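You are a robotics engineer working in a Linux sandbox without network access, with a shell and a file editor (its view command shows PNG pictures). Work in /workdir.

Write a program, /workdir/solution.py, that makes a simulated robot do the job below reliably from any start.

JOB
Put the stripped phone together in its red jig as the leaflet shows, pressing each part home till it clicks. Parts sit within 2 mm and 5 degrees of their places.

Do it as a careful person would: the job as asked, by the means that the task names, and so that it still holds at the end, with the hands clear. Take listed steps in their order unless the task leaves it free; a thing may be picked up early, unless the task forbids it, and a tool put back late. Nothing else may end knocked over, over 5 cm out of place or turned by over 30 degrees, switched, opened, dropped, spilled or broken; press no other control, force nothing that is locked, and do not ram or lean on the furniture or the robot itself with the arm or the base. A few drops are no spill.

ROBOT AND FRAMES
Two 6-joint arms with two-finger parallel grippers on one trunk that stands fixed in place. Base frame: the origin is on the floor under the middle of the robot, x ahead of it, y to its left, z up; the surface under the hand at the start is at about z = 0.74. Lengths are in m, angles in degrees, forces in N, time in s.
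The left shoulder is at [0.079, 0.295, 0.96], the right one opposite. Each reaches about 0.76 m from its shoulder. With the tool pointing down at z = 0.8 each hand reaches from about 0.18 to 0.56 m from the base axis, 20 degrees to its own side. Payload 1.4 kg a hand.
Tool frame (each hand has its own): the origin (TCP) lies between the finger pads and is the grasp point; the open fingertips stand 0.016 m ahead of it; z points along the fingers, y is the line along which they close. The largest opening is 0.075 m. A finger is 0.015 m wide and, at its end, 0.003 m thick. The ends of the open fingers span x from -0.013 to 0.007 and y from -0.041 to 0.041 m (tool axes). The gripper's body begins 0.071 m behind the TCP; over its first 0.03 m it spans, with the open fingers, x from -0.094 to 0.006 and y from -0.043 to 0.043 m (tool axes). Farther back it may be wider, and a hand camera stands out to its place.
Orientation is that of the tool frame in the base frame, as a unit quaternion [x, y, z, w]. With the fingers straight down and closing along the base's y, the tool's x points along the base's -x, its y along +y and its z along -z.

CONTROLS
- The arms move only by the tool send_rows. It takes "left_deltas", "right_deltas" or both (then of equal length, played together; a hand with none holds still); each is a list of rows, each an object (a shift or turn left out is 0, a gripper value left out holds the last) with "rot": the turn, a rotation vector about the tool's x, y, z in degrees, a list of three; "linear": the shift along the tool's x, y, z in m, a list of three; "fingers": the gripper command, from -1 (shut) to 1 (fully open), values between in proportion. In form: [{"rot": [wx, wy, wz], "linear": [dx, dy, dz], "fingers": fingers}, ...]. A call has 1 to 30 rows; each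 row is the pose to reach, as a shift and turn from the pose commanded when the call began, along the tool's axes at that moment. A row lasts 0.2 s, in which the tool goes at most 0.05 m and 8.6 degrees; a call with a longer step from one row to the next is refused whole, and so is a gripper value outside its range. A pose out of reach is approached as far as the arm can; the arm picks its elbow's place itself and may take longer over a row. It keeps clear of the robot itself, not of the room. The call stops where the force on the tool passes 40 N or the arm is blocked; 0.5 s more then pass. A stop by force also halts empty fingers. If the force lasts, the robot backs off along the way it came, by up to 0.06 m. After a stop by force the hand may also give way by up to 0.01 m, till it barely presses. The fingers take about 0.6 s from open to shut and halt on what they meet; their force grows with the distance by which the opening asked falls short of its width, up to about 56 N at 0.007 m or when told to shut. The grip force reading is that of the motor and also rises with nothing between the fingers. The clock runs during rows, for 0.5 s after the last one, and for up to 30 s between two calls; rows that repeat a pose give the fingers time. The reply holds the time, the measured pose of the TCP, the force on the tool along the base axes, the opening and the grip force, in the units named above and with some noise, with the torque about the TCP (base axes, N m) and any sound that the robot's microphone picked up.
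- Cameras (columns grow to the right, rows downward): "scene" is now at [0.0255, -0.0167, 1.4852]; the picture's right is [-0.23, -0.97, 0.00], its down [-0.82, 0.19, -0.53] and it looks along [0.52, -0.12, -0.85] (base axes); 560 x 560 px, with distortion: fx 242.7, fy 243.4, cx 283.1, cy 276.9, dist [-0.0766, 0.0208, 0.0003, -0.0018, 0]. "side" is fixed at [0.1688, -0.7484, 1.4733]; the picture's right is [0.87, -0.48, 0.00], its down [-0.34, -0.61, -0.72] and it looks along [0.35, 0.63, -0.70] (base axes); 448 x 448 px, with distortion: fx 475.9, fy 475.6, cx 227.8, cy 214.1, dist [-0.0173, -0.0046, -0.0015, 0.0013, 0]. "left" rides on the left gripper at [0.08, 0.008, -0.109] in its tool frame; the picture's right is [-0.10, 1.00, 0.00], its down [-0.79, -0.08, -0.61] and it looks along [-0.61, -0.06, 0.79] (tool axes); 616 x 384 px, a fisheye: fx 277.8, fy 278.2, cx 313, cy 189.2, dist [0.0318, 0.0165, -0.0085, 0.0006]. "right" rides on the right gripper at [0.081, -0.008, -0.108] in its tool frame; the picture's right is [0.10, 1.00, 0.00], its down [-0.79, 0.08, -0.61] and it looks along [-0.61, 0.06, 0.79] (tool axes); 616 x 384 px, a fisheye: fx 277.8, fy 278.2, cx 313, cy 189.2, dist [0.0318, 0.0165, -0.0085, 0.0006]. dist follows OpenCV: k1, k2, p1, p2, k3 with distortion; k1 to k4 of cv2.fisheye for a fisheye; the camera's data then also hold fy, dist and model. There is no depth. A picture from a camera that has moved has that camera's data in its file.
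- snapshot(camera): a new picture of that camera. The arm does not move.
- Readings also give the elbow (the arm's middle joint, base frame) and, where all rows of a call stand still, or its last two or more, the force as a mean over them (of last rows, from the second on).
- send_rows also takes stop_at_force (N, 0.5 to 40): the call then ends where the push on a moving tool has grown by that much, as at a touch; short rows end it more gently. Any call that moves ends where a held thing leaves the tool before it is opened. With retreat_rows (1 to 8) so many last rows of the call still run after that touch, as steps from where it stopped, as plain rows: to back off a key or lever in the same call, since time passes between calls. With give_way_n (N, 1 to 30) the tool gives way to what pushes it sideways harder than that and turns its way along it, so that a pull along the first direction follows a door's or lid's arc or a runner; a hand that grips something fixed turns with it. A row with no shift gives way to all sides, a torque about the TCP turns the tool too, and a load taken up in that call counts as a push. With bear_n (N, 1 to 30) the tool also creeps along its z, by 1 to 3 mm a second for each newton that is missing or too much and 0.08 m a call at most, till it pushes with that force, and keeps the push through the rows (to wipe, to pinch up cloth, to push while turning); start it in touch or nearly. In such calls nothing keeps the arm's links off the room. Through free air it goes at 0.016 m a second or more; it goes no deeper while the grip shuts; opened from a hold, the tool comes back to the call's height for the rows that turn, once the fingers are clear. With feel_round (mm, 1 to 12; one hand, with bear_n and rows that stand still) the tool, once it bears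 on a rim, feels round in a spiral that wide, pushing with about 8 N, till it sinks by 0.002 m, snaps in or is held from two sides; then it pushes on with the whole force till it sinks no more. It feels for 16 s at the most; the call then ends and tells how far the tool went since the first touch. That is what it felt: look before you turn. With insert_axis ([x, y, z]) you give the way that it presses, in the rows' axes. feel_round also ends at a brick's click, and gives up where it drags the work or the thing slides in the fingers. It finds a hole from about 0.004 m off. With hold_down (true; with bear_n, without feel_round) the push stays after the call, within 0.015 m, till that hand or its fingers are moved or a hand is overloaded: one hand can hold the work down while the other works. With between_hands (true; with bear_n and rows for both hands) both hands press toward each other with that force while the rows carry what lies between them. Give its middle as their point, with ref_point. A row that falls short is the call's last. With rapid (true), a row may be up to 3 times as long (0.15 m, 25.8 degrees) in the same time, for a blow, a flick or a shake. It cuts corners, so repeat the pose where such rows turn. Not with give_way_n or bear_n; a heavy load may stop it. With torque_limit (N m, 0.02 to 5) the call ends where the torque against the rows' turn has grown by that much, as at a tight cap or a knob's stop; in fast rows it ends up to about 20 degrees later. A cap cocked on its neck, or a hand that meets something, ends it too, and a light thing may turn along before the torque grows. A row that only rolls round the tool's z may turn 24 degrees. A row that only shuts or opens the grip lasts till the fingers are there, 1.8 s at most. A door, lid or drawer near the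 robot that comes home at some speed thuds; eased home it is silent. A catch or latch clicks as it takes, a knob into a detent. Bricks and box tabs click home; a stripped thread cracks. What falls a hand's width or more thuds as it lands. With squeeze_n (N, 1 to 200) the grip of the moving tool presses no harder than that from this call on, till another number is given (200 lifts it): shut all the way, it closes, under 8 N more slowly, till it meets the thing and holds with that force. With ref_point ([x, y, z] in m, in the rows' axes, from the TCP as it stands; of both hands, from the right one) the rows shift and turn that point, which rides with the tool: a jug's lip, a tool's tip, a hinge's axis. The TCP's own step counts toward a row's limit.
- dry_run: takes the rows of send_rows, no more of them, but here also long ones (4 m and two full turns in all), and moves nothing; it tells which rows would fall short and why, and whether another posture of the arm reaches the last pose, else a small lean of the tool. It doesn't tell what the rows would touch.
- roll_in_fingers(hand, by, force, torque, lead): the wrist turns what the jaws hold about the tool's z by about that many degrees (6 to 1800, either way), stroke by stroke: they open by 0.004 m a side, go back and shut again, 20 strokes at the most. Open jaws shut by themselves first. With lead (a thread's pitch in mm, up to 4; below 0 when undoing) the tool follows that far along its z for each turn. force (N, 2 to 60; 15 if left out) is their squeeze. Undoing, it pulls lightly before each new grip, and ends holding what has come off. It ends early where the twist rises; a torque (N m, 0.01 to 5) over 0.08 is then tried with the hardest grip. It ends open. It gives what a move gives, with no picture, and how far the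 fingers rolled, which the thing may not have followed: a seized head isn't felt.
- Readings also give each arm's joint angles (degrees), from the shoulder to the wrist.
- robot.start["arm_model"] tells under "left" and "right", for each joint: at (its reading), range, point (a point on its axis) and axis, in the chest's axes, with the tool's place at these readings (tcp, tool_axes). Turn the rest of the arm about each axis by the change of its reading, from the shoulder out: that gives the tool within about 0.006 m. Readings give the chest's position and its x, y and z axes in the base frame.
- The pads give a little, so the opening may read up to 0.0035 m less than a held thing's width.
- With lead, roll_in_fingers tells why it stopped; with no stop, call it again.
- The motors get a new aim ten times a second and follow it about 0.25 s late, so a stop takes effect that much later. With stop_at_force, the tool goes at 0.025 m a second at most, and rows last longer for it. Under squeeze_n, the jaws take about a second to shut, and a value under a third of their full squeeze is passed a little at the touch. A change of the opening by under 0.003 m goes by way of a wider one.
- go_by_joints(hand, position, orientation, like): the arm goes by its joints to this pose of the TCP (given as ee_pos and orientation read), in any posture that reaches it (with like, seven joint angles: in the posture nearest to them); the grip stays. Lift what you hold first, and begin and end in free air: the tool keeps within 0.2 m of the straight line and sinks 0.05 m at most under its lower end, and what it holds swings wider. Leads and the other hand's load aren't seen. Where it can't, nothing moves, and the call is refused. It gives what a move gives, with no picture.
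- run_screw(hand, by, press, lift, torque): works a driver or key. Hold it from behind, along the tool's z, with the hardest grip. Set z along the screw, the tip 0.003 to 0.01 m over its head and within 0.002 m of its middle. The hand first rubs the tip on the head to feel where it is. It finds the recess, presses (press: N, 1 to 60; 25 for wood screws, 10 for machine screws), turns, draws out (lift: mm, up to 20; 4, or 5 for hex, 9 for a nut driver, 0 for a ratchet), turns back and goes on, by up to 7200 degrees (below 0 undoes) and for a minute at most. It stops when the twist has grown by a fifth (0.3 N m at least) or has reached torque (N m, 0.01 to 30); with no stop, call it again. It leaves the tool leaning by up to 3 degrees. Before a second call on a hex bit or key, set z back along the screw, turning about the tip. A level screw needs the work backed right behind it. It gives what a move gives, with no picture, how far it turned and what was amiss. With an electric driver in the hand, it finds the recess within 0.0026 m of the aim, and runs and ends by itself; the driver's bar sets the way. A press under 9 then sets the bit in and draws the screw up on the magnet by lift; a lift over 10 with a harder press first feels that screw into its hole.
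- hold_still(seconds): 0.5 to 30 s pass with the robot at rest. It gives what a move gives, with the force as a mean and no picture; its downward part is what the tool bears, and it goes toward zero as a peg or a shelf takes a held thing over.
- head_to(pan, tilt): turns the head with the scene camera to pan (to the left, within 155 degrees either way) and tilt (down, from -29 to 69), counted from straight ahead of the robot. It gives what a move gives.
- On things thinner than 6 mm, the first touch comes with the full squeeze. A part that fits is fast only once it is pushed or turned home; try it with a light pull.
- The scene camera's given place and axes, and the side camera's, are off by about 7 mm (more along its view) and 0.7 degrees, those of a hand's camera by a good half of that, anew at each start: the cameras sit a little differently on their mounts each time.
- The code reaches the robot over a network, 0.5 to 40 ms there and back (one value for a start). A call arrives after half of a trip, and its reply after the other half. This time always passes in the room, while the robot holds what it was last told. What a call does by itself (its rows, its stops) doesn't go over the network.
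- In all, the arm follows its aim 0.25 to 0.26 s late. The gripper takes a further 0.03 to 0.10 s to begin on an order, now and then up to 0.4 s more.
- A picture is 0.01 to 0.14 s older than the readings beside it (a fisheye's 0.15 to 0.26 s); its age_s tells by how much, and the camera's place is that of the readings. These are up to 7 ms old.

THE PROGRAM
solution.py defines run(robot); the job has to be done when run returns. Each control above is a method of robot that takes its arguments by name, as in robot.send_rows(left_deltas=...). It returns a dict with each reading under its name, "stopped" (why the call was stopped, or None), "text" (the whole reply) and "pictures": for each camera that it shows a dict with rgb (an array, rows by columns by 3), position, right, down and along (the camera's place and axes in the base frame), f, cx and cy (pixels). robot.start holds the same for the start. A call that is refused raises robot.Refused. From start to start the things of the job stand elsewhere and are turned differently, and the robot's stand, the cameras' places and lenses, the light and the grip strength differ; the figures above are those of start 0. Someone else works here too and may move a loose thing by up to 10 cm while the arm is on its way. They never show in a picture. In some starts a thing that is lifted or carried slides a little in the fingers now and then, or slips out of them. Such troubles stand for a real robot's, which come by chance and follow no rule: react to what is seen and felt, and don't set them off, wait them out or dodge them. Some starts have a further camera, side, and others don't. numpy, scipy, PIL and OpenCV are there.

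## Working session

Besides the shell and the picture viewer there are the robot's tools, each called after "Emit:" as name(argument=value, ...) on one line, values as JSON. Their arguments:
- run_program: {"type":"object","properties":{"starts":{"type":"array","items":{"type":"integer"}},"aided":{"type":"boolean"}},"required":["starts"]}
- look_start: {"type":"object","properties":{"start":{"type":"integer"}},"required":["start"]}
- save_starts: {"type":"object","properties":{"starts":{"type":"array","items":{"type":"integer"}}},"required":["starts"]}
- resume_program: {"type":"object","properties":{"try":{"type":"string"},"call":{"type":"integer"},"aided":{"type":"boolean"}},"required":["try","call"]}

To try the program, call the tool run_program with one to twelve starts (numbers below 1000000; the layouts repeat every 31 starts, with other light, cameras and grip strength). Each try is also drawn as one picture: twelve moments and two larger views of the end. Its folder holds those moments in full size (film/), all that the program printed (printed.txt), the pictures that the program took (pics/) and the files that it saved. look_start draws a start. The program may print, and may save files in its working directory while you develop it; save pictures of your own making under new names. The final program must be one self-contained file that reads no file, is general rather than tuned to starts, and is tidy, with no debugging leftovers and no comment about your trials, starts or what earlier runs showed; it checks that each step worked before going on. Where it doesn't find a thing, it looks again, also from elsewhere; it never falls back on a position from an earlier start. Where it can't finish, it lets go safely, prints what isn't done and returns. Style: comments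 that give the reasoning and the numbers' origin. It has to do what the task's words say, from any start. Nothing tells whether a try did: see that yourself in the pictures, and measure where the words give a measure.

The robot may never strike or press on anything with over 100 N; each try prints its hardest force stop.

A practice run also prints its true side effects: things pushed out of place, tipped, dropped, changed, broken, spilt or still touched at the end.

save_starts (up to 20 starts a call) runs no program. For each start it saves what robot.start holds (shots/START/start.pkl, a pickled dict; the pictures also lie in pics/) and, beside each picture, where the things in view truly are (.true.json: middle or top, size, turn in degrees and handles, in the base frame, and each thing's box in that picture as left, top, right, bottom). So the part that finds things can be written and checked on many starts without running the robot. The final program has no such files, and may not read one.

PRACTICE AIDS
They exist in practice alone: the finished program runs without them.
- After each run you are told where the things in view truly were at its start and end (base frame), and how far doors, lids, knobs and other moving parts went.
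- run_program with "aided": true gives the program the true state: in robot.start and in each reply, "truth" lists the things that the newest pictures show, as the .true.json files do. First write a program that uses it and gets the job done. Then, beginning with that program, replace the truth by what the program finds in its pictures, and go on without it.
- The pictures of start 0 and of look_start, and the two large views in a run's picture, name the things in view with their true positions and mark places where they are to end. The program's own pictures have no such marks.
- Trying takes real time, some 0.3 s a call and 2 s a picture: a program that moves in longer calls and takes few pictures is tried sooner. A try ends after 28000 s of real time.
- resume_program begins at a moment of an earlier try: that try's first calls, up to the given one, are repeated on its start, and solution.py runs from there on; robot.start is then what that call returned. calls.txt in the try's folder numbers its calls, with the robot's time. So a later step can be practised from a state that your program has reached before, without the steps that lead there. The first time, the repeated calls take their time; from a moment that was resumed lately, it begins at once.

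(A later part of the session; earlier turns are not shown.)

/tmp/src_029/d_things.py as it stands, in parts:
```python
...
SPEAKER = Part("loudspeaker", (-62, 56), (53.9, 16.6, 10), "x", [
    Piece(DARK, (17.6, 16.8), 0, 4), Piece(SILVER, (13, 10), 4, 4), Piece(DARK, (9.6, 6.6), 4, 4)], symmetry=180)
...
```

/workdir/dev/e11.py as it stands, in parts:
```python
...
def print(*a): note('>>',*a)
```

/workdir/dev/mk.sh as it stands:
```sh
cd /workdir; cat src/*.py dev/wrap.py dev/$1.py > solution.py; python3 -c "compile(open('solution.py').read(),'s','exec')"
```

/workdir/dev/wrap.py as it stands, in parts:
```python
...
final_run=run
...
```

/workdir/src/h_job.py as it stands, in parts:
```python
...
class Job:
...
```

```bash
cd /workdir; ls runs/029_start79/pics | grep png | tr '\n' ' '; ls runs/029_start79/film; cat runs/029_start79/pics/005_right.json; cat src/d_things.py
```

```text
000_left.png 000_right.png 000_scene.png 000_side.png 003_scene.png 006_left.png 008_left.png 011_left.png 015_right.png 017_right.png 020_right.png 022_right.png 025_right.png 028_right.png 044_right.png 051_right.png 054_right.png 059_right.png 061_right.png 068_right.png 077_right.png 082_right.png 091_left.png 103_right.png 105_right.png 108_right.png 112_right.png 117_right.png 122_right.png 130_left.png 144_right.png 148_right.png 154_right.png 158_right.png 163_right.png 171_left.png 179_left.png 182_left.png 195_right.png 200_right.png 205_right.png 209_right.png 216_right.png 221_right.png 225_right.png 227_right.png 235_right.png 239_right.png 243_right.png 246_right.png 253_right.png 256_right.png 260_right.png 272_right.png 277_right.png 282_right.png 284_right.png 296_right.png 299_right.png 304_right.png 312_right.png 317_right.png 319_right.png 331_right.png 337_right.png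 341_right.png 343_right.png 355_right.png 360_right.png 364_right.png 366_right.png 376_right.png 379_right.png 383_right.png 386_right.png 388_right.png 411_right.png 413_right.png 423_right.png 428_right.png 430_right.png 448_right.png 452_right.png 456_right.png 458_right.png 465_right.png 476_right.png 483_right.png 486_right.png 490_right.png 492_right.png 502_right.png 509_right.png 512_right.png 516_right.png 518_right.png 527_right.png 530_right.png 536_right.png 540_right.png 546_right.png 553_right.png 555_right.png 571_right.png 581_right.png 585_right.png 590_right.png 592_right.png 598_right.png 604_right.png 608_right.png 610_right.png 619_right.png 624_right.png 628_right.png 630_right.png 642_right.png 647_right.png 651_right.png 653_right.png 659_right.png 663_right.png 667_right.png 669_right.png 680_right.png 683_right.png 687_right.png 689_right.png 696_right.png 700_right.png 703_right.png 707_right.png 709_right.png 718_right.png 724_right.png 728_right.png 730_right.png 737_right.png 745_right.png 749_right.png 757_right.png 759_right.png 770_right.png 773_right.png 785_right.png 788_right.png 792_right.png 800_right.png 807_right.png 809_right.png 816_right.png 821_right.png 825_right.png 832_right.png 834_right.png 849_right.png 856_right.png 860_right.png 862_right.png 869_right.png 875_right.png 879_right.png 881_right.png 889_right.png 892_right.png 898_left.png 906_left.png 00_0s.png
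01_74s.png
02_138s.png
03_202s.png
04_295s.png
05_460s.png
06_651s.png
07_1010s.png
08_1180s.png
09_1381s.png
10_1700s.png
11_1920s.png
# ---------------------------------------------------------------- the things

# The build of this phone and its rests, measured in close pictures from the hands to about 0.3 mm.
# Paints are red, green and blue in per cent of the bench's grey; None is a colour that can't be told.

class Piece:
    """A rounded block of a thing, from height low to high; a mere marking if these are equal."""

    def __init__(self, paint, size, low, high, at=(0, 0), r=0.0):
        self.paint, self.size, self.low, self.high, self.r = paint, size, low, high, r
        self.outline = outline(*size, r, *at)


def disc(paint, across, low, high, at=(0, 0)):
    return Piece(paint, (across, across), low, high, at, across / 2)


class Thing:
    """Pieces from the bottom up, round an origin under the middle of the first.

    Its symmetry is the least turn after which it looks the same.
    """
    attitude, upset, on_edge = np.eye(4), False, False

    def __init__(self, name, pieces, symmetry=360, glossy=False):
        self.name, self.pieces, self.symmetry, self.glossy = name, pieces, symmetry, glossy
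        self.size, self.top = np.array(pieces[0].size, float), pieces[0].high
        self.height = max(piece.high for piece in pieces)
        self.radius = norm(pieces[0].outline, axis=1).max()
        self.faces, self.paints = [], []
        for piece in pieces:
            if piece.low < piece.high:
                self.faces.append(at_height(piece.outline, piece.low, piece.high))
                self.paints.append(None)
            self.faces.append(at_height(piece.outline, piece.high))
            self.paints.append(piece.paint)

    def __eq__(self, other):
        """A thing stays the same however it lies."""
        return self.name == other.name

    def __hash__(self):
        return hash(self.name)


class Part(Thing):
    """A part of the phone.

    slot: its place on its rest; seat: its place in the jig, with the height over the bench;
    across: the axes along which the fingers have room to open at the seat; back: markings underneath;
    tips: the fingertips' height over its underside when it is taken from its post;
    push: where it is pressed; post, apart: the size of what it lies on, and the distance if there are two.
    """

    def __init__(self, name, slot, seat, across, pieces, back=(), tips=-2.2, push=(0, 0), post=None, apart=0,
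                 **looks):
        super().__init__(name, pieces, **looks)
        base = pieces[0]
        self.back = [Piece(base.paint, base.size, base.high, base.low, r=base.r), *back]
        self.slot, self.seat, self.across = flat(*slot, POSTS), flat(*seat), across
        self.tips, self.push = tips, flat(*push, 0)
        self.post = Thing("post", [Piece(BLUE, 0.72 * self.size if post is None else post, REST - POSTS, 0)])
        self.posts = [self.slot @ flat(x, 0, 0) for x in {-apart / 2, apart / 2}]
        self.right_way_up, self.on_back = self, Upset(self, 180, 0)
        # A short fall upsets only the small parts, and long ones stay only on a long edge.
        spins = (0, 90) if self.symmetry > 90 and self.size[0] < 1.5 * self.size[1] else (0,)
        self.upsets = [self.on_back] + [Upset(self, 90, spin) for spin in spins] if self.radius < 30 else []


class Upset(Thing):
    """A part that has fallen on its back (tipped by 180 degrees about x) or on one of its edges (by 90)."""

    def __init__(self, part, tipped, spin):
        vars(self).update(vars(part))
        turned = pose(turn(0, tipped) @ turn(2, spin))
        corners = carry(turned, at_height(part.pieces[0].outline, 0, part.height))
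        self.right_way_up, self.upset, self.on_edge = part, True, tipped == 90
        self.attitude = shifted(turned, *-corners.mean(0)[:2], -corners[:, 2].min())
        self.size, self.top = np.ptp(corners, axis=0)[:2], np.ptp(corners[:, 2])
        self.height, self.faces = self.top, [carry(self.attitude, face) for face in part.faces]
        self.symmetry = 360 if self.on_edge else min(part.symmetry, 180)


class Plate(Thing):
    """The jig or a rest, whose rim serves as a landmark.

    foot: the height at which its colour ends on a side that faces the camera; tint, edge: the mixes
    of red, green and blue that tell it from the bench and that show its rim most sharply;
    fall, lighter: by how much its tint exceeds the bench's, and how many times lighter it is.
    """

    def __init__(self, name, pieces, foot, tint, edge, fall, lighter):
        super().__init__(name, pieces)
        self.foot, self.fall, self.lighter = foot, fall, lighter
        self.tint, self.edge = np.array(tint, float), np.array(edge, float)


# Heights of a rest's top, its posts and the chassis' walls, and of a part over its seat before it clicks.
REST, POSTS, CHASSIS, PROUD = 4.3, 13.0, 12.0, 2.0
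SILVER, GREY, BLACK, DARK, BLUE = (122, 121, 123), (102, 100, 101), (32, 31, 32), (46, 45, 46), (114, 126, 133)
MACRO = Part("macro camera", (62, -62), (-39.9, -17.8, 10), "xy", [
    Piece((115, 90, 38), (8.6, 8.6), 0, 2.8), disc((20, 20, 22), 6.2, 2.8, 3.7),
    disc((24, 34, 75), 3.0, 3.7, 3.7)], symmetry=90)
CAMERA = Part("main camera", (0, -62), (-55.9, -17.8, 10), "y", [
    Piece(SILVER, (11.5, 11.5), 0, 3.4), disc((40, 40, 42), 9.4, 3.4, 4.6), disc((26, 40, 85), 3.8, 4.6, 4.6)],
    symmetry=90)
BOARD = Part("main board", (-62, -8), (-44.8, 7.9, 10), "x", [
    Piece((48, 80, 54), (35.8, 33.8), 0, 1.6), Piece((42, 42, 40), (18.6, 20.7), 2.4, 2.4, (-5.7, 3.8)),
    Piece(SILVER, (8.5, 11.6), 2.3, 2.3, (11.5, 9)), Piece(DARK, (4, 9.2), 2.3, 2.3, (14.4, -11.1))],
    back=[Piece(GREY, (33, 31), 0, 0)])
SHIELD = Part("copper shield", (62, 56), (-50.6, 11.7, 11.8), "xy", [
    Piece((118, 75, 45), (18, 20), 0, 2.2)], symmetry=180)
SPEAKER = Part("loudspeaker", (-62, 56), (53.9, 16.6, 10), "x", [
    Piece(DARK, (17.6, 16.8), 0, 4), Piece(SILVER, (13, 10), 4, 4), Piece(DARK, (9.6, 6.6), 4, 4)], symmetry=180)
CHARGER = Part("charging board", (62, -8), (53.7, -3.6, 10), "x", [
    Piece((42, 68, 112), (18, 18.8), 0, 1.6), Piece(DARK, (3.8, 8.9), 2.5, 2.5, (-5.3, 0.4)),
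    Piece(SILVER, (6, 7.8), 1.6, 2.9, (5.6, 0))], back=[Piece(GREY, (15.6, 16.4), 0, 0)])
MOTOR = Part("vibration motor", (-62, -62), (53.8, -20.3, 10), "x", [
    disc((128, 120, 122), 9.9, 0, 2.7), disc((130, 45, 40), 7.3, 2.7, 2.7)], symmetry=0)
BATTERY = Part("battery", (-52, -92), (8.9, 0, 10), "y", [
    Piece((136, 130, 128), (64.4, 46.6), 0, 4.5, r=1.4), Piece((132, 99, 43), (5.1, 45.4), 4.5, 4.5, (-29.1, 0))],
    tips=1.0, post=(50, 32))
FLEX = Part("flex strip", (54, -92), (9, -3.2, 12.5), "y", [
    Piece((112, 62, 30), (82, 8.1), 2.4, 2.4), Piece((85, 55, 30), (4, 9), 2.4, 2.4, (-38.8, 0)),
    Piece((85, 55, 30), (4, 9), 2.4, 2.4, (38.8, 0))], tips=-0.3, post=(6, 13), apart=78,
    symmetry=180, glossy=True)
COVER = Part("board cover", (0, 54), (-44.8, 0, 10), "y", [
    Piece(BLACK, (37, 54.8), 0, 6, r=2.6), Piece(SILVER, (4.6, 4.6), 6, 6, (-10.9, 20.9)),
    Piece((40, 39, 40), (16.1, 12), 6, 6, (3.1, 7.9)), disc(None, 9.3, 6, 6, (-11.1, -17.9)),
    disc(None, 7, 6, 6, (4.8, -17.7))], tips=2.5, post=(6, 60), apart=19)
FRAME = Part("inner frame", (0, -4), (0, 0, 10), "y", [
    Piece((107, 109, 113), (134.6, 61.4), 0, 6.6, r=7.4), Piece(None, (108.4, 56.7), 6.6, 6.6, (-10.9, 0), 4),
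    Piece((135, 133, 130), (4.7, 4.7), 6.6, 6.6, (54.4, -20))], tips=2.5, push=(53, 0), post=(6, 68), apart=80)
PANEL = Part("back panel", (0, 92), (0, 0, 16.5), "y", [
    Piece((83, 81, 84), (134.6, 61.4), 0, 1.5, r=7.4), disc(None, 8.7, 1.5, 1.5, (-55.5, -17.8)),
    disc(None, 6.7, 1.5, 1.5, (-39.8, -17.9))], tips=-2.5, post=(100, 42))
BEZEL = Part("lens bezel", (0, -8), (-48, -17.8, 17.5), "xy", [
    Piece((122, 124, 128), (30, 14.9), 0, 1.2, r=6.1), disc((17, 17, 21), 7.5, 1.5, 1.5, (-8, 0)),
    disc((17, 17, 21), 7.5, 1.5, 1.5, (8, 0))], symmetry=180)
# The leaflet's order.
ORDER = [MACRO, CAMERA, BOARD, SHIELD, SPEAKER, CHARGER, MOTOR, BATTERY, FLEX, COVER, FRAME, PANEL, BEZEL]
LARGE_PARTS = [BATTERY, FLEX, FRAME, PANEL]


def rest(name, size, parts):
    """A rest with those of the parts on it that show from afar."""
    pieces = [Piece(BLUE, size, 0, REST)]
    pieces += [Piece(p.pieces[0].paint, p.size, REST, REST, p.slot[:2, 3]) for p in parts
               if p.radius > 10 and p is not FRAME]
    return Plate(name, pieces, REST, (-1, 0, 1), (-0.5, 0, 1), 0.147, 1.4)


SMALL = rest("small rest", (183.3, 189.3), [p for p in ORDER if p not in LARGE_PARTS])
LARGE = rest("large rest", (203.4, 261.3), LARGE_PARTS)
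# Once it is free, the post of one of these parts serves as a handle on its rest.
HANDLE = {SMALL: BOARD, LARGE: BATTERY}
JIG = Plate("jig", [Piece((110, 48, 37), (181.4, 105.5), 0, 8), Piece((100, 101, 103), (136, 62), 8, 8, r=7.4),
                    Piece((42, 42, 44), (65.2, 47.4), 8, 8, (8.9, 0))], 0, (1, -1, 0), (1, -1, 0), 0.8, 0.66)
# What else there is to see on the jig: its screws, and the bare chassis with the battery's pocket.
ON_JIG = Thing("chassis", [*(disc(None, 7, 8, 8, at) for at in outline(168, 91)),
                           Piece(GREY, (136, 62), 8, CHASSIS, r=7.4), Piece(DARK, (65.2, 47.4), 10, 10, (8.9, 0))])

cat: runs/029_start79/pics/005_right.json: No such file or directory
```

```bash
cd /workdir; cat > /tmp/cs.py <<'E'
import sys,glob,cv2,numpy as np
run=sys.argv[1]; a,b=int(sys.argv[2]),int(sys.argv[3]); cols=int(sys.argv[4]) if len(sys.argv)>4 else 4
fs=[f for f in sorted(glob.glob(f'/workdir/runs/{run}/pics/*.png')) if a<=int(f.split('/')[-1].split('_')[0])<=b]
ims=[]
for f in fs:
    im=cv2.imread(f); im=(255*(im/255.)**0.75).astype(np.uint8)
    im=cv2.resize(im,(462,288),interpolation=cv2.INTER_AREA)
    cv2.putText(im,f.split('/')[-1][:-4],(5,18),0,0.6,(0,255,255),2); ims.append(im)
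h,w=288,462
W=np.zeros((h*((len(ims)+cols-1)//cols),w*cols,3),np.uint8)
for k,i in enumerate(ims): W[k//cols*h:k//cols*h+h,k%cols*w:k%cols*w+w]=i
cv2.imwrite('/tmp/a.png',W); print(len(ims))
E
python3 /tmp/cs.py 029_start79 144 260
```

```text
23
```

View /tmp/a.png

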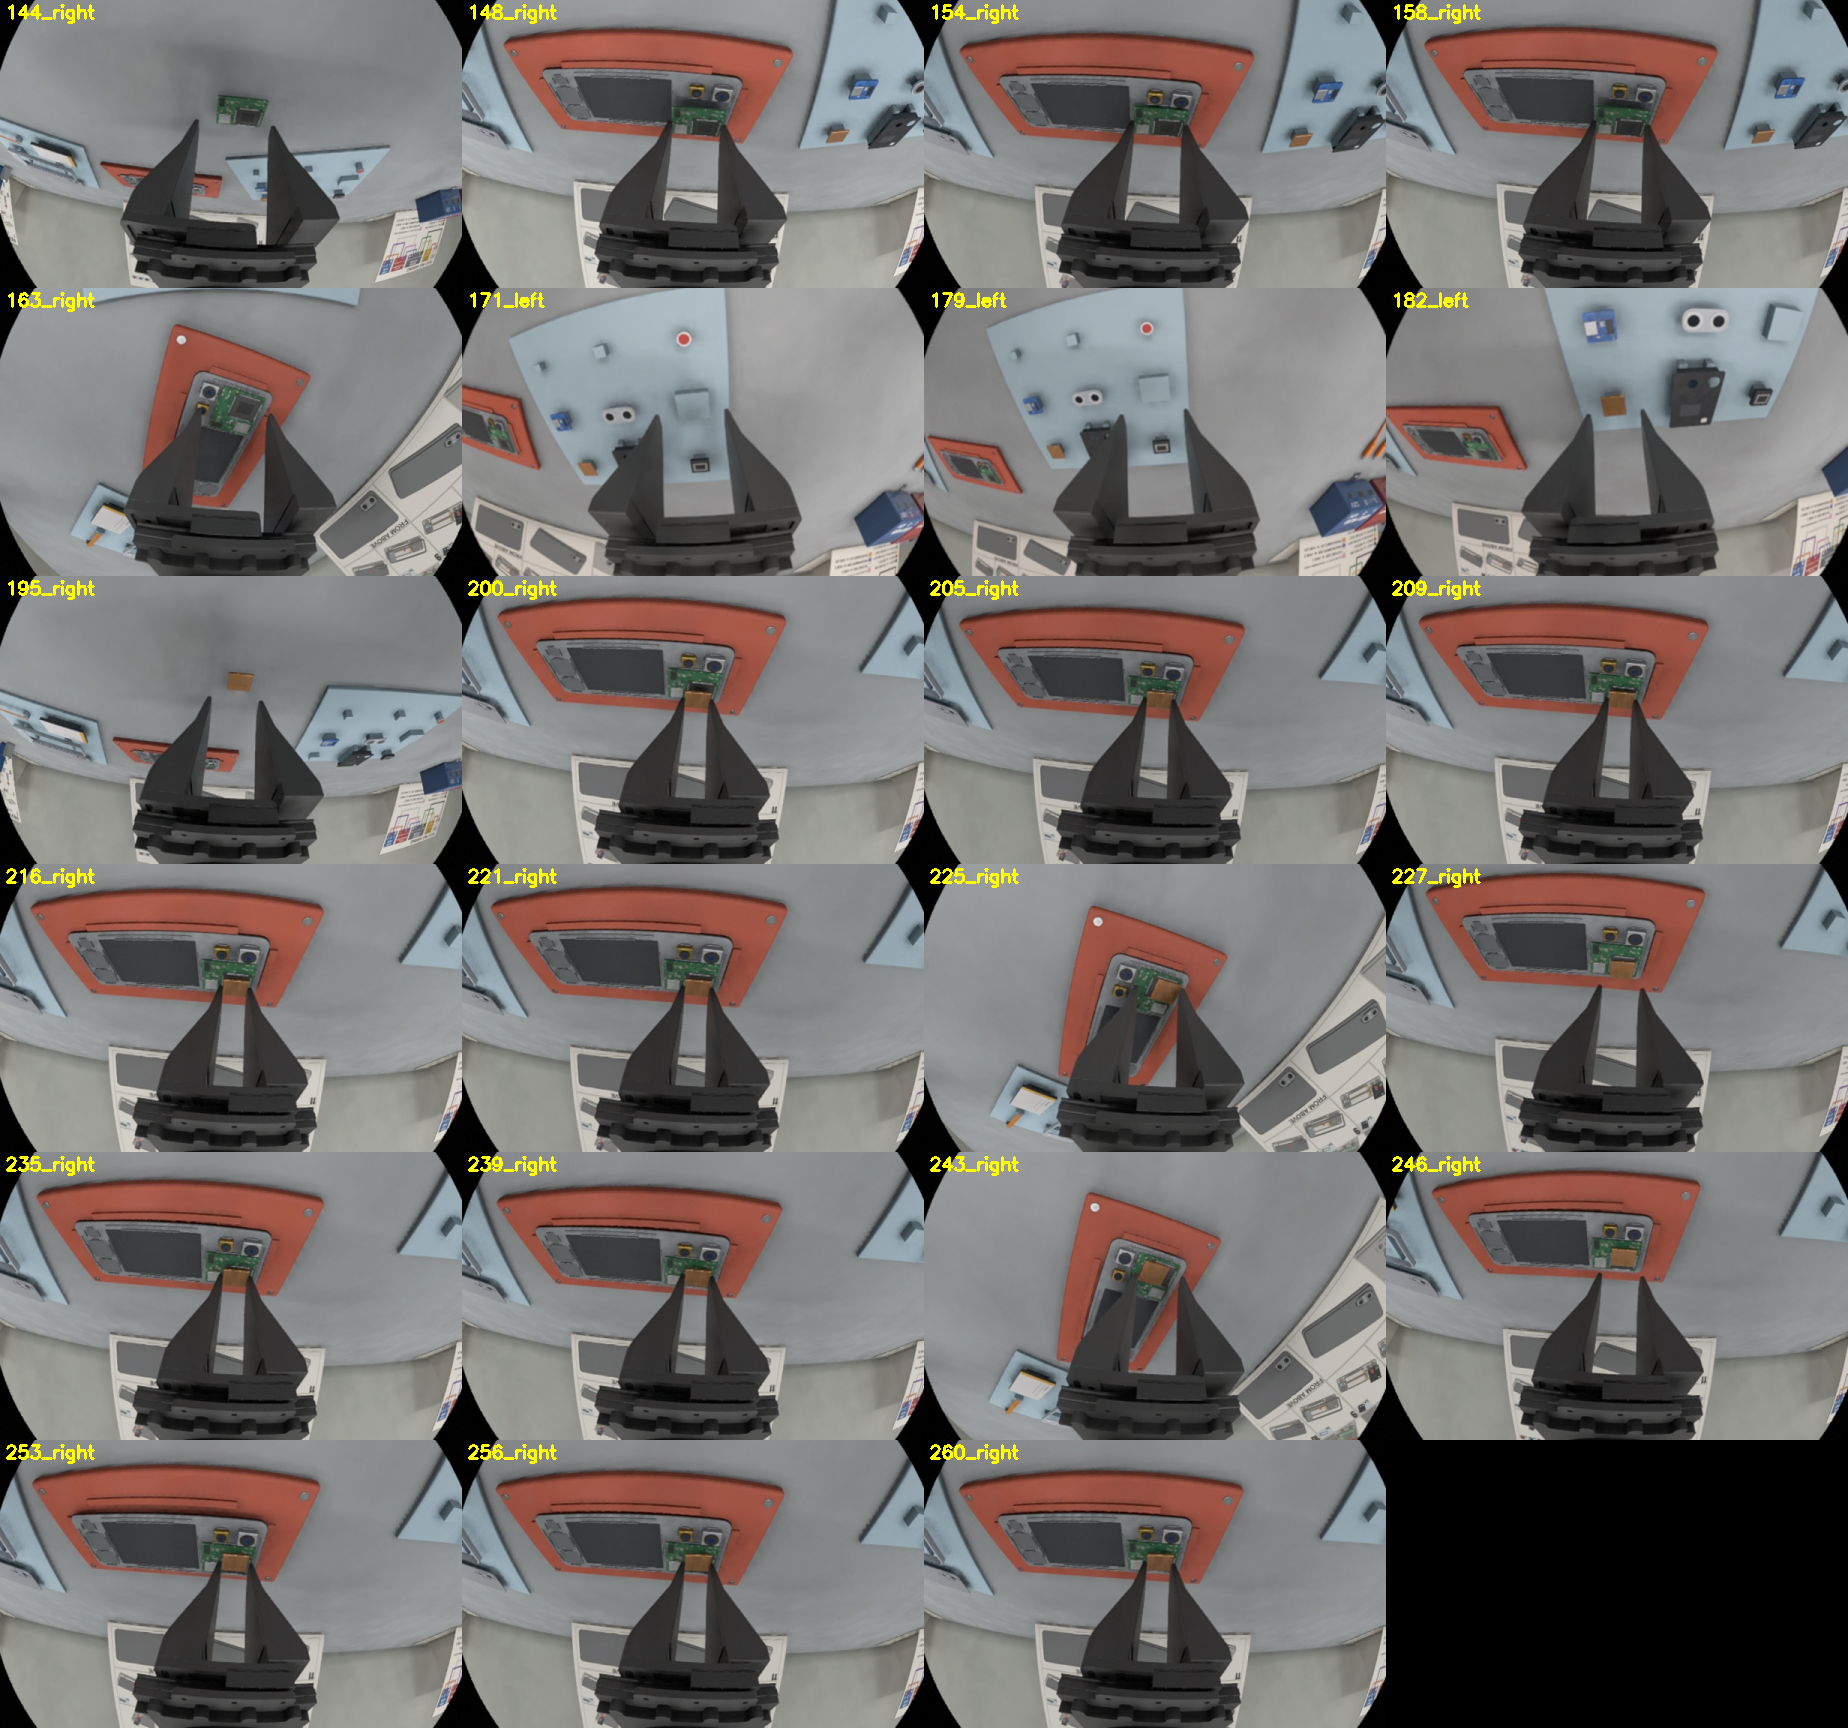

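```bash
cd /workdir; cat > /tmp/cz.py <<'E'
import sys,glob,cv2,numpy as np
run=sys.argv[1]; names=sys.argv[2].split(','); x0,y0,x1,y1=map(int,sys.argv[3].split(',')); sc=float(sys.argv[4]); cols=int(sys.argv[5])
ims=[]
for n in names:
    f=glob.glob(f'/workdir/runs/{run}/pics/{n}_*.png')[0]
    im=cv2.imread(f); im=(255*(im/255.)**0.75).astype(np.uint8)[y0:y1,x0:x1]
    im=cv2.resize(im,None,fx=sc,fy=sc,interpolation=cv2.INTER_CUBIC)
    cv2.putText(im,n,(5,18),0,0.6,(0,255,255),2); ims.append(im)
h,w=ims[0].shape[:2]
W=np.zeros((h*((len(ims)+cols-1)//cols),w*cols,3),np.uint8)
for k,i in enumerate(ims): W[k//cols*h:k//cols*h+h,k%cols*w:k%cols*w+w]=i
cv2.imwrite('/tmp/a.png',W)
E
python3 /tmp/cz.py 029_start79 200,205,209,216,221,227,235,239,246,253 70,50,410,210 2.7 2
```

```text
(no output)
```

View /tmp/a.png

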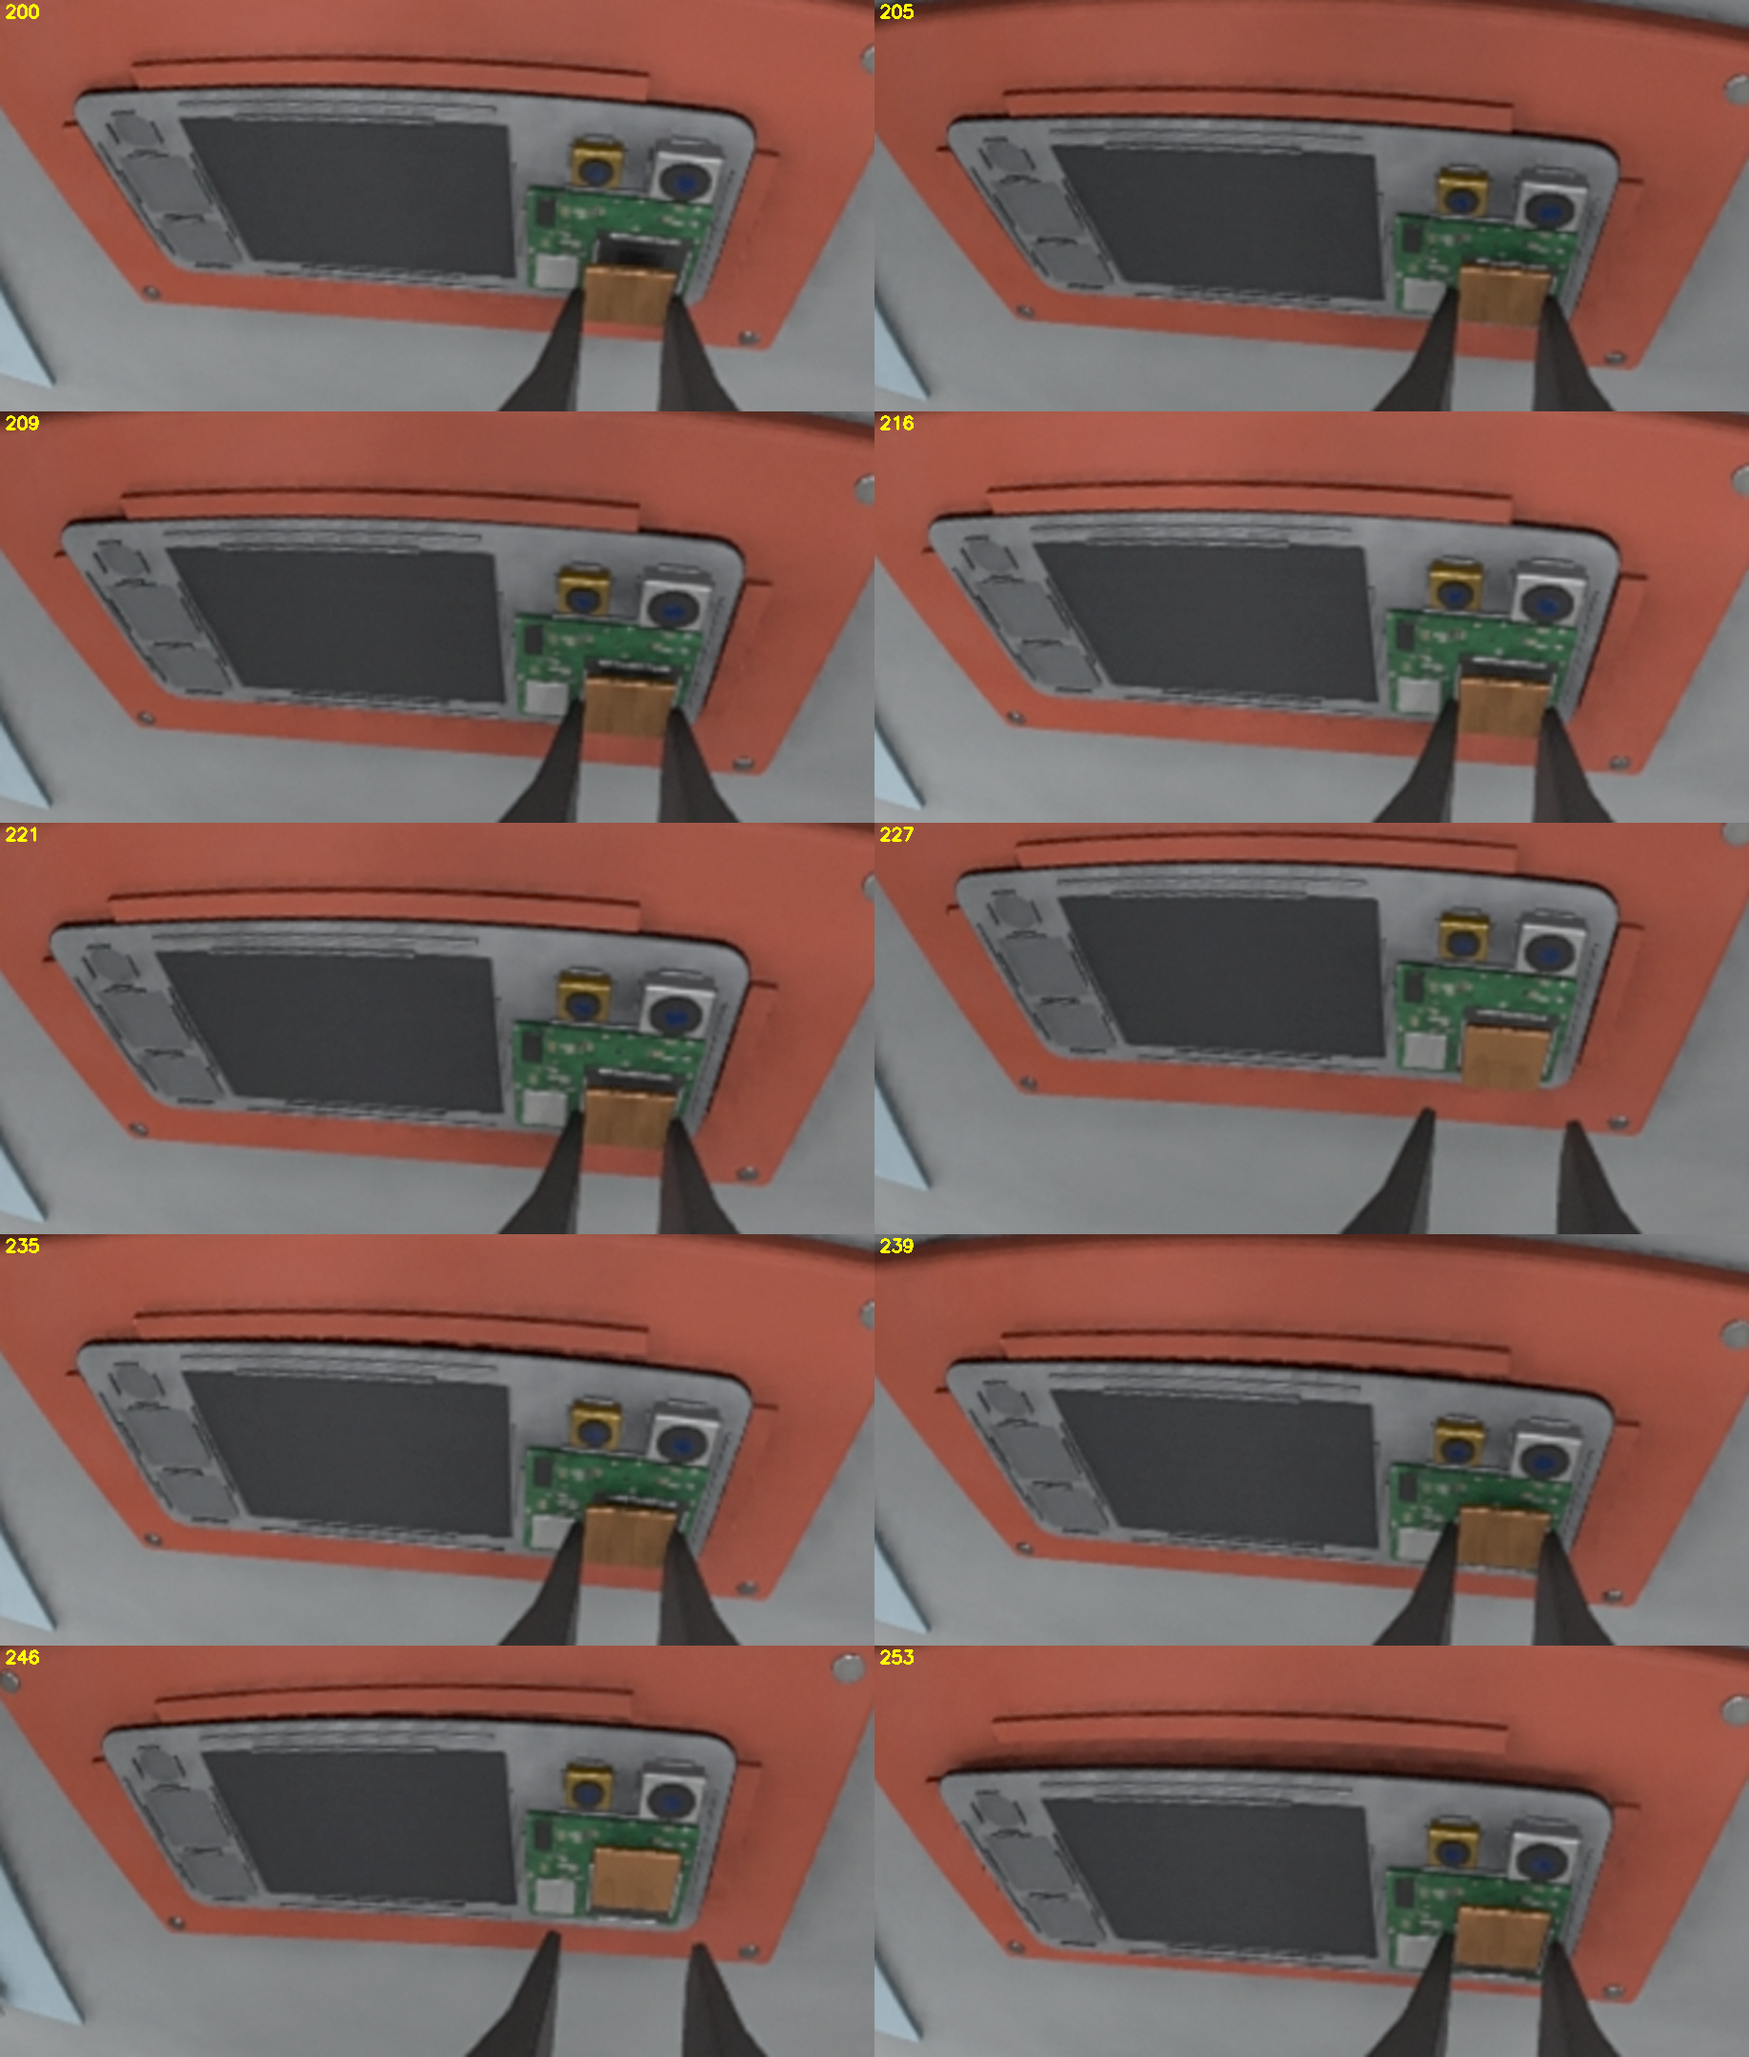

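```bash
cd /workdir; cat dev/wrap.py dev/e7.py; cat dev/sec.sh; cat dev/rp.py; cat dev/final.py
```

```text
import pickle, time, builtins
NOTES=open('notes.txt','w')
def note(*a): builtins.print('  ',*a,file=NOTES,flush=True)
def print(*a): note('>>',*a); builtins.print(*a)
LOG=[]
class Proxy:
    def __init__(s,r):
        s._r=r; s.start=r.start; s.Refused=r.Refused; s.tag='start'; s.last=r.start; s.truth={}; s.n=0; s.t0=time.time(); s.real={}
        LOG.append(('start',dict(r.start),None)); s._truth(r.start)
    def _truth(s,r):
        for t in r.get('truth') or []: s.truth[t['name']]=t
    def __getattr__(s,name):
        f=getattr(s._r,name)
        def g(**kw):
            t=time.time(); r=f(**kw); s.n+=1; s._truth(r)
            a=s.real.setdefault(name,[0,0.]); a[0]+=1; a[1]+=time.time()-t
            ex=[l for l in r['text'].split('\n') if not l.startswith(('left_','right_','chest','head','clock','left joints allow','right joints allow'))]
            if name!='snapshot':
                s.last=r
                if ex: note('[%d %s]'%(s.n,name),ex)
            LOG.append((s.tag,{**s.last,**r},(name,kw)))
            return r
        return g
final_run=run
def run(robot):
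    p=Proxy(robot); np.set_printoptions(precision=2,suppress=True,linewidth=200)
    try: main(p)
    finally:
        note('real time',round(time.time()-p.t0),{k:(v[0],round(v[1])) for k,v in p.real.items()},'clock',p.last['clock'])
        pickle.dump(LOG,open('log.pkl','wb'))
def true_pose(robot,name,z=None):
    t=robot.truth[name]; return flat(t['centre'][0]*1e3,t['centre'][1]*1e3,t['foot_top_z'][0]*1e3 if z is None else z,t['yaw'])
NAMES={MACRO:'macro camera',CAMERA:'main camera',BOARD:'green main board',SHIELD:'copper shield',SPEAKER:'black loudspeaker',CHARGER:'blue charging board',MOTOR:'vibration motor',BATTERY:'white phone battery',FLEX:'orange flex strip',COVER:'black board cover',FRAME:'silver inner frame',PANEL:'grey back panel',BEZEL:'twin lens bezel'}
def tr(robot,part,job):
    t=robot.truth.get(NAMES[part]); c=robot.truth.get('bare chassis')
    if not t: return ''
    P=true_pose(robot,NAMES[part]); z=np.array(t['foot_top_z'])*1e3-740
    if c and norm((P-true_pose(robot,'bare chassis'))[:2,3])<100:
        return 'TRUTH %s tilt %s z %s'%(offset(P,true_pose(robot,'bare chassis',740)@part.seat),t['tilt'],z)
    return 'TRUTH abs %s yaw %s tilt %s z %s'%(P[:2,3],t['yaw'],t['tilt'],z)
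def main(robot): final_run(robot)
# sec.sh run part [from] [to]
awk -v p="$2" '/=====/{on=index($0,p)} on' runs/$1/notes.txt | grep -v "held search" | sed -e 's/  */ /g' -e 's/\([0-9]\.[0-9][0-9]\)[0-9]*/\1/g' -e 's/the commanded pose.*//' | sed -n "${3:-1},${4:-50}p" | cut -c1-150
# replay a run's own solution.py against its log; hooks get (index, hand, view)
import glob,pickle,sys,io,contextlib
import numpy as np
class Done(Exception): pass
class Replay:
    class Refused(Exception): pass
    def __init__(s,L,stop=10**9): s.L=L; s.i=0; s.start=L[0][1]; s.stop=stop
    def __getattr__(s,name):
        def g(**kw):
            s.i+=1
            if s.i>=min(len(s.L),s.stop): raise Done()
            t,r,c=s.L[s.i]
            assert c[0]==name,(s.i,c[0],name)
            return r
        return g
def replay(run,stop=10**9,hook=None,quiet=True,src=None):
    d=f"/workdir/runs/{run}"
    L=pickle.load(open(d+'/log.pkl','rb'))
    G={}; exec((src or open(d+'/solution.py').read()).replace("open('notes.txt','w')","open('/tmp/notes.txt','w')"),G)
    R=Replay(L,stop); P=G['Proxy'](R)
    if hook: hook(G,R)
    try:
        with contextlib.redirect_stdout(io.StringIO() if quiet else sys.stdout): G['main'](P)
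    except Done: pass
    return G
import glob,re
s=''.join(open(f).read() for f in sorted(glob.glob('/workdir/src/*.py')))
s=re.sub(r'(?m)^ *note\(.*\)\n','',s)
s=re.sub(r'\n    def __repr__\(self\):\n.*\n','',s)
s=s.rstrip()+'\n'
open('/workdir/solution.py','w').write(s); compile(s,'s','exec')
print(len(s.split('\n')),'lines; long:',[(i+1,len(l)) for i,l in enumerate(s.split('\n')) if len(l)>120], 'left:',re.findall(r'\bnote\b|\btr\(|robot\.n\b|robot\.last|truth',s))
```

```bash
cd /workdir; cat src/g_hand.py
```

```text
# ---------------------------------------------------------------- moving a hand

def upright(heading, lean=0.0):
    """Tool axes: fingers down, camera behind the heading, tips leaning forward."""
    return turn(2, heading) @ turn(1, -lean) @ DOWN


def tip_at(R, point):
    """The tool's pose with these axes and the end of its fingers at the point."""
    return pose(R, point - R @ TIP_END)


class Hand:
    # Friction holds each joint until its aim is this far off (degrees, measured by slow steps).
    STICK = np.array([0.3, 1.3, 1.2, 0.9, 0.7, 0.7])
    # Every arrival ends with the joints turning slowly this way, as they do when the hand sinks.
    # Friction and play are then the same each time, and the joints trail their aims by about LAG.
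    WAY = np.array([1.0, 1.0, 1.0, -1.0, 1.0, 1.0])
    RUN_UP = np.array([0.5, 0.2, 0.9, 1.0, 1.1, 1.0])
    # N m for each degree between aim and reading, measured by pressing on the jig.
    STIFFNESS = np.array([80, 80, 80, 10, 10, 10]) * DEG
    LAG = np.array([0.28, 0.77, 0.2, -0.15, 0.46, 0.38])

    def __init__(self, robot, name, reckoning, sounds):
        self.robot, self.name, self.reckoning, self.sounds = robot, name, reckoning, sounds
        self.held, self.stopped, self.grey = None, False, np.full(3, 140.0)
        self.take(robot.start)
        self.aim, self.lag, self.arrivals = self.read, self.LAG, 0
        view = View(robot.start["pictures"][name])
        self.in_camera, self.calibrated = inv(view.told) @ self.read, False
        self.calibrate(view)

    def calibrate(self, view):
        found = find_fingertips(view, self.in_camera, self.opening)
        if found is not None:
            self.in_camera, self.calibrated = found, True

    def listen(self, reply):
        """A part that goes home snaps; one that comes out again pops."""
        self.sounds += re.findall("snap|pop", reply.get("heard") or "")

    def take(self, reply):
        self.listen(reply)
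        self.reply = reply
        self.read = pose(Rotation.from_quat(reply[self.name + "_orientation"]).as_matrix(),
                         1000 * np.array(reply[self.name + "_ee_pos"]))
        self.q = inverse(self.name, self.read)
        self.opening = 1000 * reply[self.name + "_grip_width"]
        self.force = np.array(reply[self.name + "_force"])

    def tip(self):
        return carry(self.tool(), TIP_END)

    def tool(self):
        return self.reckoning.tool(self.name, self.q)

    def camera(self):
        return self.tool() @ inv(self.in_camera)

    def joints(self, T):
        return self.reckoning.joints(self.name, T)

    def reset(self, T):
        """Goes to a pose by the joints, after which the commanded pose is known exactly."""
        self.take(self.robot.go_by_joints(
            hand=self.name, position=list(T[:3, 3] / 1000),
            orientation=list(Rotation.from_matrix(T[:3, :3]).as_quat())))
        self.aim, self.stopped = T, bool(self.reply["stopped"])
        if self.stopped:
            self.aim = self.read
            raise Setback(f"the {self.name} arm stopped on its way")

    def start_afresh(self):
        """Rises clear of the work from wherever a stop has left the hand."""
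        self.send(self.rise(max(TABLE + 55 - self.tip()[2], 10)))
        self.reset(self.aim)

    def send(self, path, opening=None, **how):
        """Plays one row for each set of joint angles."""
        aims = [self.aim]
        for q in path:
            start, x = aims[-1], unstep(inv(aims[-1]) @ forward(self.name, q))
            n = int(max(norm(x[:3]) / 48, norm(x[3:]) / 8.3)) + 1
            aims += [start @ step(x * (k + 1) / n) for k in range(n)]
        for first in range(1, len(aims), 30):
            rows = []
            for aim in aims[first:first + 30]:
                x = unstep(inv(self.aim) @ aim)
                rows.append({"linear": list(x[:3] / 1000), "rot": list(x[3:])})
                if opening is not None:
                    rows[-1]["fingers"] = float(np.clip(opening / 37.5 - 1, -1, 1))
            self.take(self.robot.send_rows(**{self.name + "_deltas": rows}, **how))
            self.aim = aim
            if self.reply["stopped"] or "out of reach" in self.reply["text"]:
                self.aim, self.stopped = self.read, True
                raise Setback(f"the {self.name} arm stopped: {self.reply['stopped'] or 'out of reach'}")

    def aimed(self):
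        return inverse(self.name, self.aim)

    def relax(self):
        """Aims the joints where they are."""
        self.send([self.q] * 2)

    def grip(self, opening, rows=2, press=0.0, **how):
        """Moves the fingers. Their jolt frees the joints, so these must first be aimed where they are."""
        if not press and abs(self.aimed() - self.q).max() > 0.45:
            self.relax()
        aim = self.q + self.lag + self.load((0, 0, -press)) if press else self.aimed()
        self.send([aim] * rows, opening, **how)

    def rise(self, by):
        """Rows that lift the hand straight up. They are long and lead each joint by its friction, so
        that all joints start at once; else the tips would first sweep sideways."""
        n = int(by / 21) + 1
        ups = [self.joints(shifted(self.tool(), z=by * (k + 1) / n)) for k in range(n)]
        return [up + self.STICK * np.clip((ups[-1] - self.q) / 0.3, -1, 1) for up in ups + ups[-1:]]

    def swing(self, start, end):
        """Rows from one set of joint angles to another, eased, and never below the lower end."""
        def tip(q):
            return carry(self.reckoning.tool(self.name, q), TIP_END)
        twist = norm(unstep(inv(forward(self.name, start)) @ forward(self.name, end))[3:])
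        far = max(norm(tip(end) - tip(start)) / 25, norm(end - start) / 5, twist / 4.8)
        n = int(np.ceil(max(far, 1.3 * np.sqrt(far))))
        path = []
        for t in 0.5 - 0.5 * np.cos(np.arange(1, n + 1) * np.pi / n):
            q = start + t * (end - start)
            for _ in range(2):
                low = tip(start)[2] + t * (tip(end)[2] - tip(start)[2]) - tip(q)[2]
                q[1] += low / (tip(q + np.eye(6)[1])[2] - tip(q)[2])
            path.append(q)
        # Drawing the arm in, the shoulder trails by up to 2 degrees, which lets the hand hang 18 mm low.
        drawing = np.clip(np.diff([q[1] for q in [start] + path]) / 0.5, -1, 0)
        return list(path + drawing[:, None] * (0, 2, 0, 0, 0, 0))

    def arrive(self, T, over=0.0, press=0.0, opening=None):
        """Comes down on the true pose T, always in the same way.

        On the way there the tips keep so high over the bench; at the end they press so hard.
        """
        def lacking(T):
            return TABLE + over - carry(T, TIP_END)[2]
        q = self.joints(T)
        high = self.joints(shifted(T, z=6)) + self.lag - self.WAY * self.RUN_UP
        back = high - 2 * self.WAY * self.STICK
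        path = self.rise(lacking(self.tool())) if lacking(self.tool()) > 5 else [self.aimed()]
        if lacking(T) > 25:
            path += self.swing(path[-1], self.joints(shifted(T, z=lacking(T))))
        path = path + self.swing(path[-1], back) if over or abs(back - path[-1]).max() > 6 else [back]
        path += [back] + list(np.linspace(high - 0.6 * self.WAY * self.STICK, q + self.lag, 6))
        # Trailing takes the aim up to 20 mm under the bench; more would be a blow.
        if min(carry(self.reckoning.tool(self.name, row), TIP_END)[2] for row in path) < TABLE - 25:
            raise Setback(f"the {self.name} hand's way leads into the bench")
        if press:
            path += [q + self.lag + self.load((0, 0, -k * press), q) for k in (0.3, 0.65, 1)]
        self.send(path + path[-1:], opening)
        if not press and not self.touches():
            self.arrivals += 1
            self.lag = self.lag + np.clip(q - self.q, -1, 1) / min(self.arrivals + 1, 6)

    def squeezes(self):
        """The grip force reads 14 N or more with a part between the fingers, and under 2 N without."""
        return self.reply[self.name + "_grasp_force"] > 6

    def touches(self):
        """After an arrival in free air, friction shows as an upward force of less than 2 N."""
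        return self.force[2] > 2.3

    def load(self, force, q=None):
        """How far the joints' aims must lead for the tips to push with this force, and only so."""
        J = slopes(lambda q: carry(forward(self.name, q), TIP_END), self.q if q is None else q)
        return J.T @ np.array(force, float) / (1000 * DEG * self.STIFFNESS)

    def look(self):
        """A picture without the gripper in it."""
        reply = self.robot.snapshot(camera=self.name)
        self.listen(reply)
        self.picture = reply["pictures"][self.name]
        view = View(self.picture)
        view.grey = self.grey
        if not self.calibrated and self.opening > 60:
            self.calibrate(view)
        hide_gripper(view, self.in_camera, self.opening)
        self.reckoning.move_on(self.name, self.q)
        return view

    def sight(self, view, plate, start=None):
        """Fits a plate in the picture and learns from it; says whether that worked."""
        T, H = self.reckoning.expect(self.name, plate.name)
        T, prior = self.in_camera @ T, H @ self.reckoning.P @ H.T
        fit = fit_plate(view, plate, T, prior, start)
        if fit is None:
            tries = [fit_plate(view, plate, T, prior, T @ flat(x, y, 0))
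                     for x in (-16, 0, 16) for y in (-16, 0, 16) if x or y]
            fit = max(filter(None, tries), key=lambda f: f[2], default=None)
        if fit is not None:
            self.reckoning.learn(self.name, plate.name, inv(self.in_camera) @ fit[0], fit[1])
            grey = bench_grey(view, plate, fit[0])
            view.grey = self.grey = self.grey if grey is None else grey
        return fit is not None


# ---------------------------------------------------------------- grips

class Grip:
    """A way to hold a level part: heading in its frame, lean, and a shift along the heading."""

    def __init__(self, part, heading, lean, along=0.0):
        self.part, self.heading, self.lean, self.along = part, heading, lean, along
        self.width = part.size[1 if heading % 180 == 0 else 0]
        R = upright(0, lean)
        # Leaning, the tips touch a thin part only near their lower corner.
        middle = R @ (TIP_END + (np.clip(lean / 4, -4, 4), 0, 0))
        lowest = min((R @ (x, 0, TIP_END[2]))[2] for x in TIP[0][1:3])
        self.tool = flat(0, 0, 0, heading) @ pose(R, (along - middle[0], 0, -lowest))

    def at(self, T, height=0.0):
        """The tool's pose with the tips' lowest corner so high over the underside of the part at T."""
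        return shifted(T @ self.tool, z=height)

    def __repr__(self):
        return f"Grip({self.heading}, {self.lean}, {self.along})"


def grips(part, across):
    """All grips that close across the given axes of a part."""
    for heading in [h for axis in across for h in {"y": (0, 180), "x": (90, -90)}[axis]]:
        spare = part.size[0 if heading % 180 == 0 else 1] / 2 - 12
        for along in [a for a in (0, -10, 10, -20, 20, -30, 30) if a == 0 or abs(a) <= spare]:
            for lean in range(-24, 37, 4):
                yield Grip(part, heading, lean, along)
```

```bash
cd /workdir; cat > dev/e12.py <<'E'
class Enough(Exception): pass
def main(robot):
    fit=Job.fit
    def f(self,part):
        if part is SPEAKER or robot.n>330: raise Enough()
        return fit(self,part)
    Job.fit=f
    try: final_run(robot)
    except Enough: pass
E
sh dev/mk.sh e12
```

```text
(no output)
```

Emit:
run_program(starts=[79], aided=true)

```text
start 79: the program ran to its end; ended at 553 s after 214 calls; force stops 0; side effects: none; picture: runs/030_start79/film.png
truly, at the start (base frame, m): main camera middle [0.459, 0.048, 0.755], turned -69.0 degrees; green main board middle [0.488, 0.125, 0.755], turned -69.0 degrees; copper shield middle [0.591, 0.032, 0.754], turned -69.0 degrees; vibration motor middle [0.437, 0.106, 0.755], turned -69.0 degrees; blue charging board middle [0.532, 0.009, 0.754], turned -69.0 degrees; black loudspeaker middle [0.547, 0.148, 0.755], turned -69.0 degrees; white phone battery middle [0.492, -0.294, 0.755], turned -112.0 degrees; orange flex strip middle [0.452, -0.392, 0.754], turned -112.0 degrees; black board cover middle [0.568, 0.089, 0.756], turned -69.0 degrees; silver inner frame middle [0.554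, -0.375, 0.756], turned -112.0 degrees; grey back panel middle [0.642, -0.412, 0.754], turned -112.0 degrees; twin lens bezel middle [0.51, 0.067, 0.754], turned -69.0 degrees; small parts rest middle [0.517, 0.07, 0.746], turned -69.0 degrees; bare chassis middle [0.578, -0.14, 0.75], turned -90.0 degrees; large parts rest middle [0.557, -0.377, 0.746], turned -112.0 degrees
truly, at the end (base frame, m): main camera middle [0.56, -0.084, 0.753], turned -90.0 degrees; macro camera middle [0.56, -0.1, 0.753], turned -91.0 degrees; green main board middle [0.586, -0.095, 0.752], turned -90.0 degrees; copper shield middle [0.59, -0.089, 0.754], turned -82.0 degrees; vibration motor middle [0.38, 0.15, 0.755], turned -79.0 degrees; blue charging board middle [0.457, 0.039, 0.754], turned -79.0 degrees; black loudspeaker middle [0.495, 0.173, 0.755], turned -79.0 degrees; white phone battery middle [0.492, -0.294, 0.755], turned -112.0 degrees; orange flex strip middle [0.452, -0.392, 0.754], turned -112.0 degrees; black board cover middle [0.505, 0.112, 0.756], turned -79.0 degrees; silver inner frame middle [0.554, -0.375, 0.756], turned -112.0 degrees; grey back panel middle [0.642, -0.412, 0.754], turned -112.0 degrees; twin lens bezel middle [0.445, 0.1, 0.754], turned -79.0 degrees; bare chassis middle [0.578, -0.14, 0.75], turned -90.0 degrees; small parts rest middle [0.452, 0.101, 0.746], turned -79.0 degrees; orange plug middle [0.479, 0.523, 0.745], turned -90.0 degrees
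```

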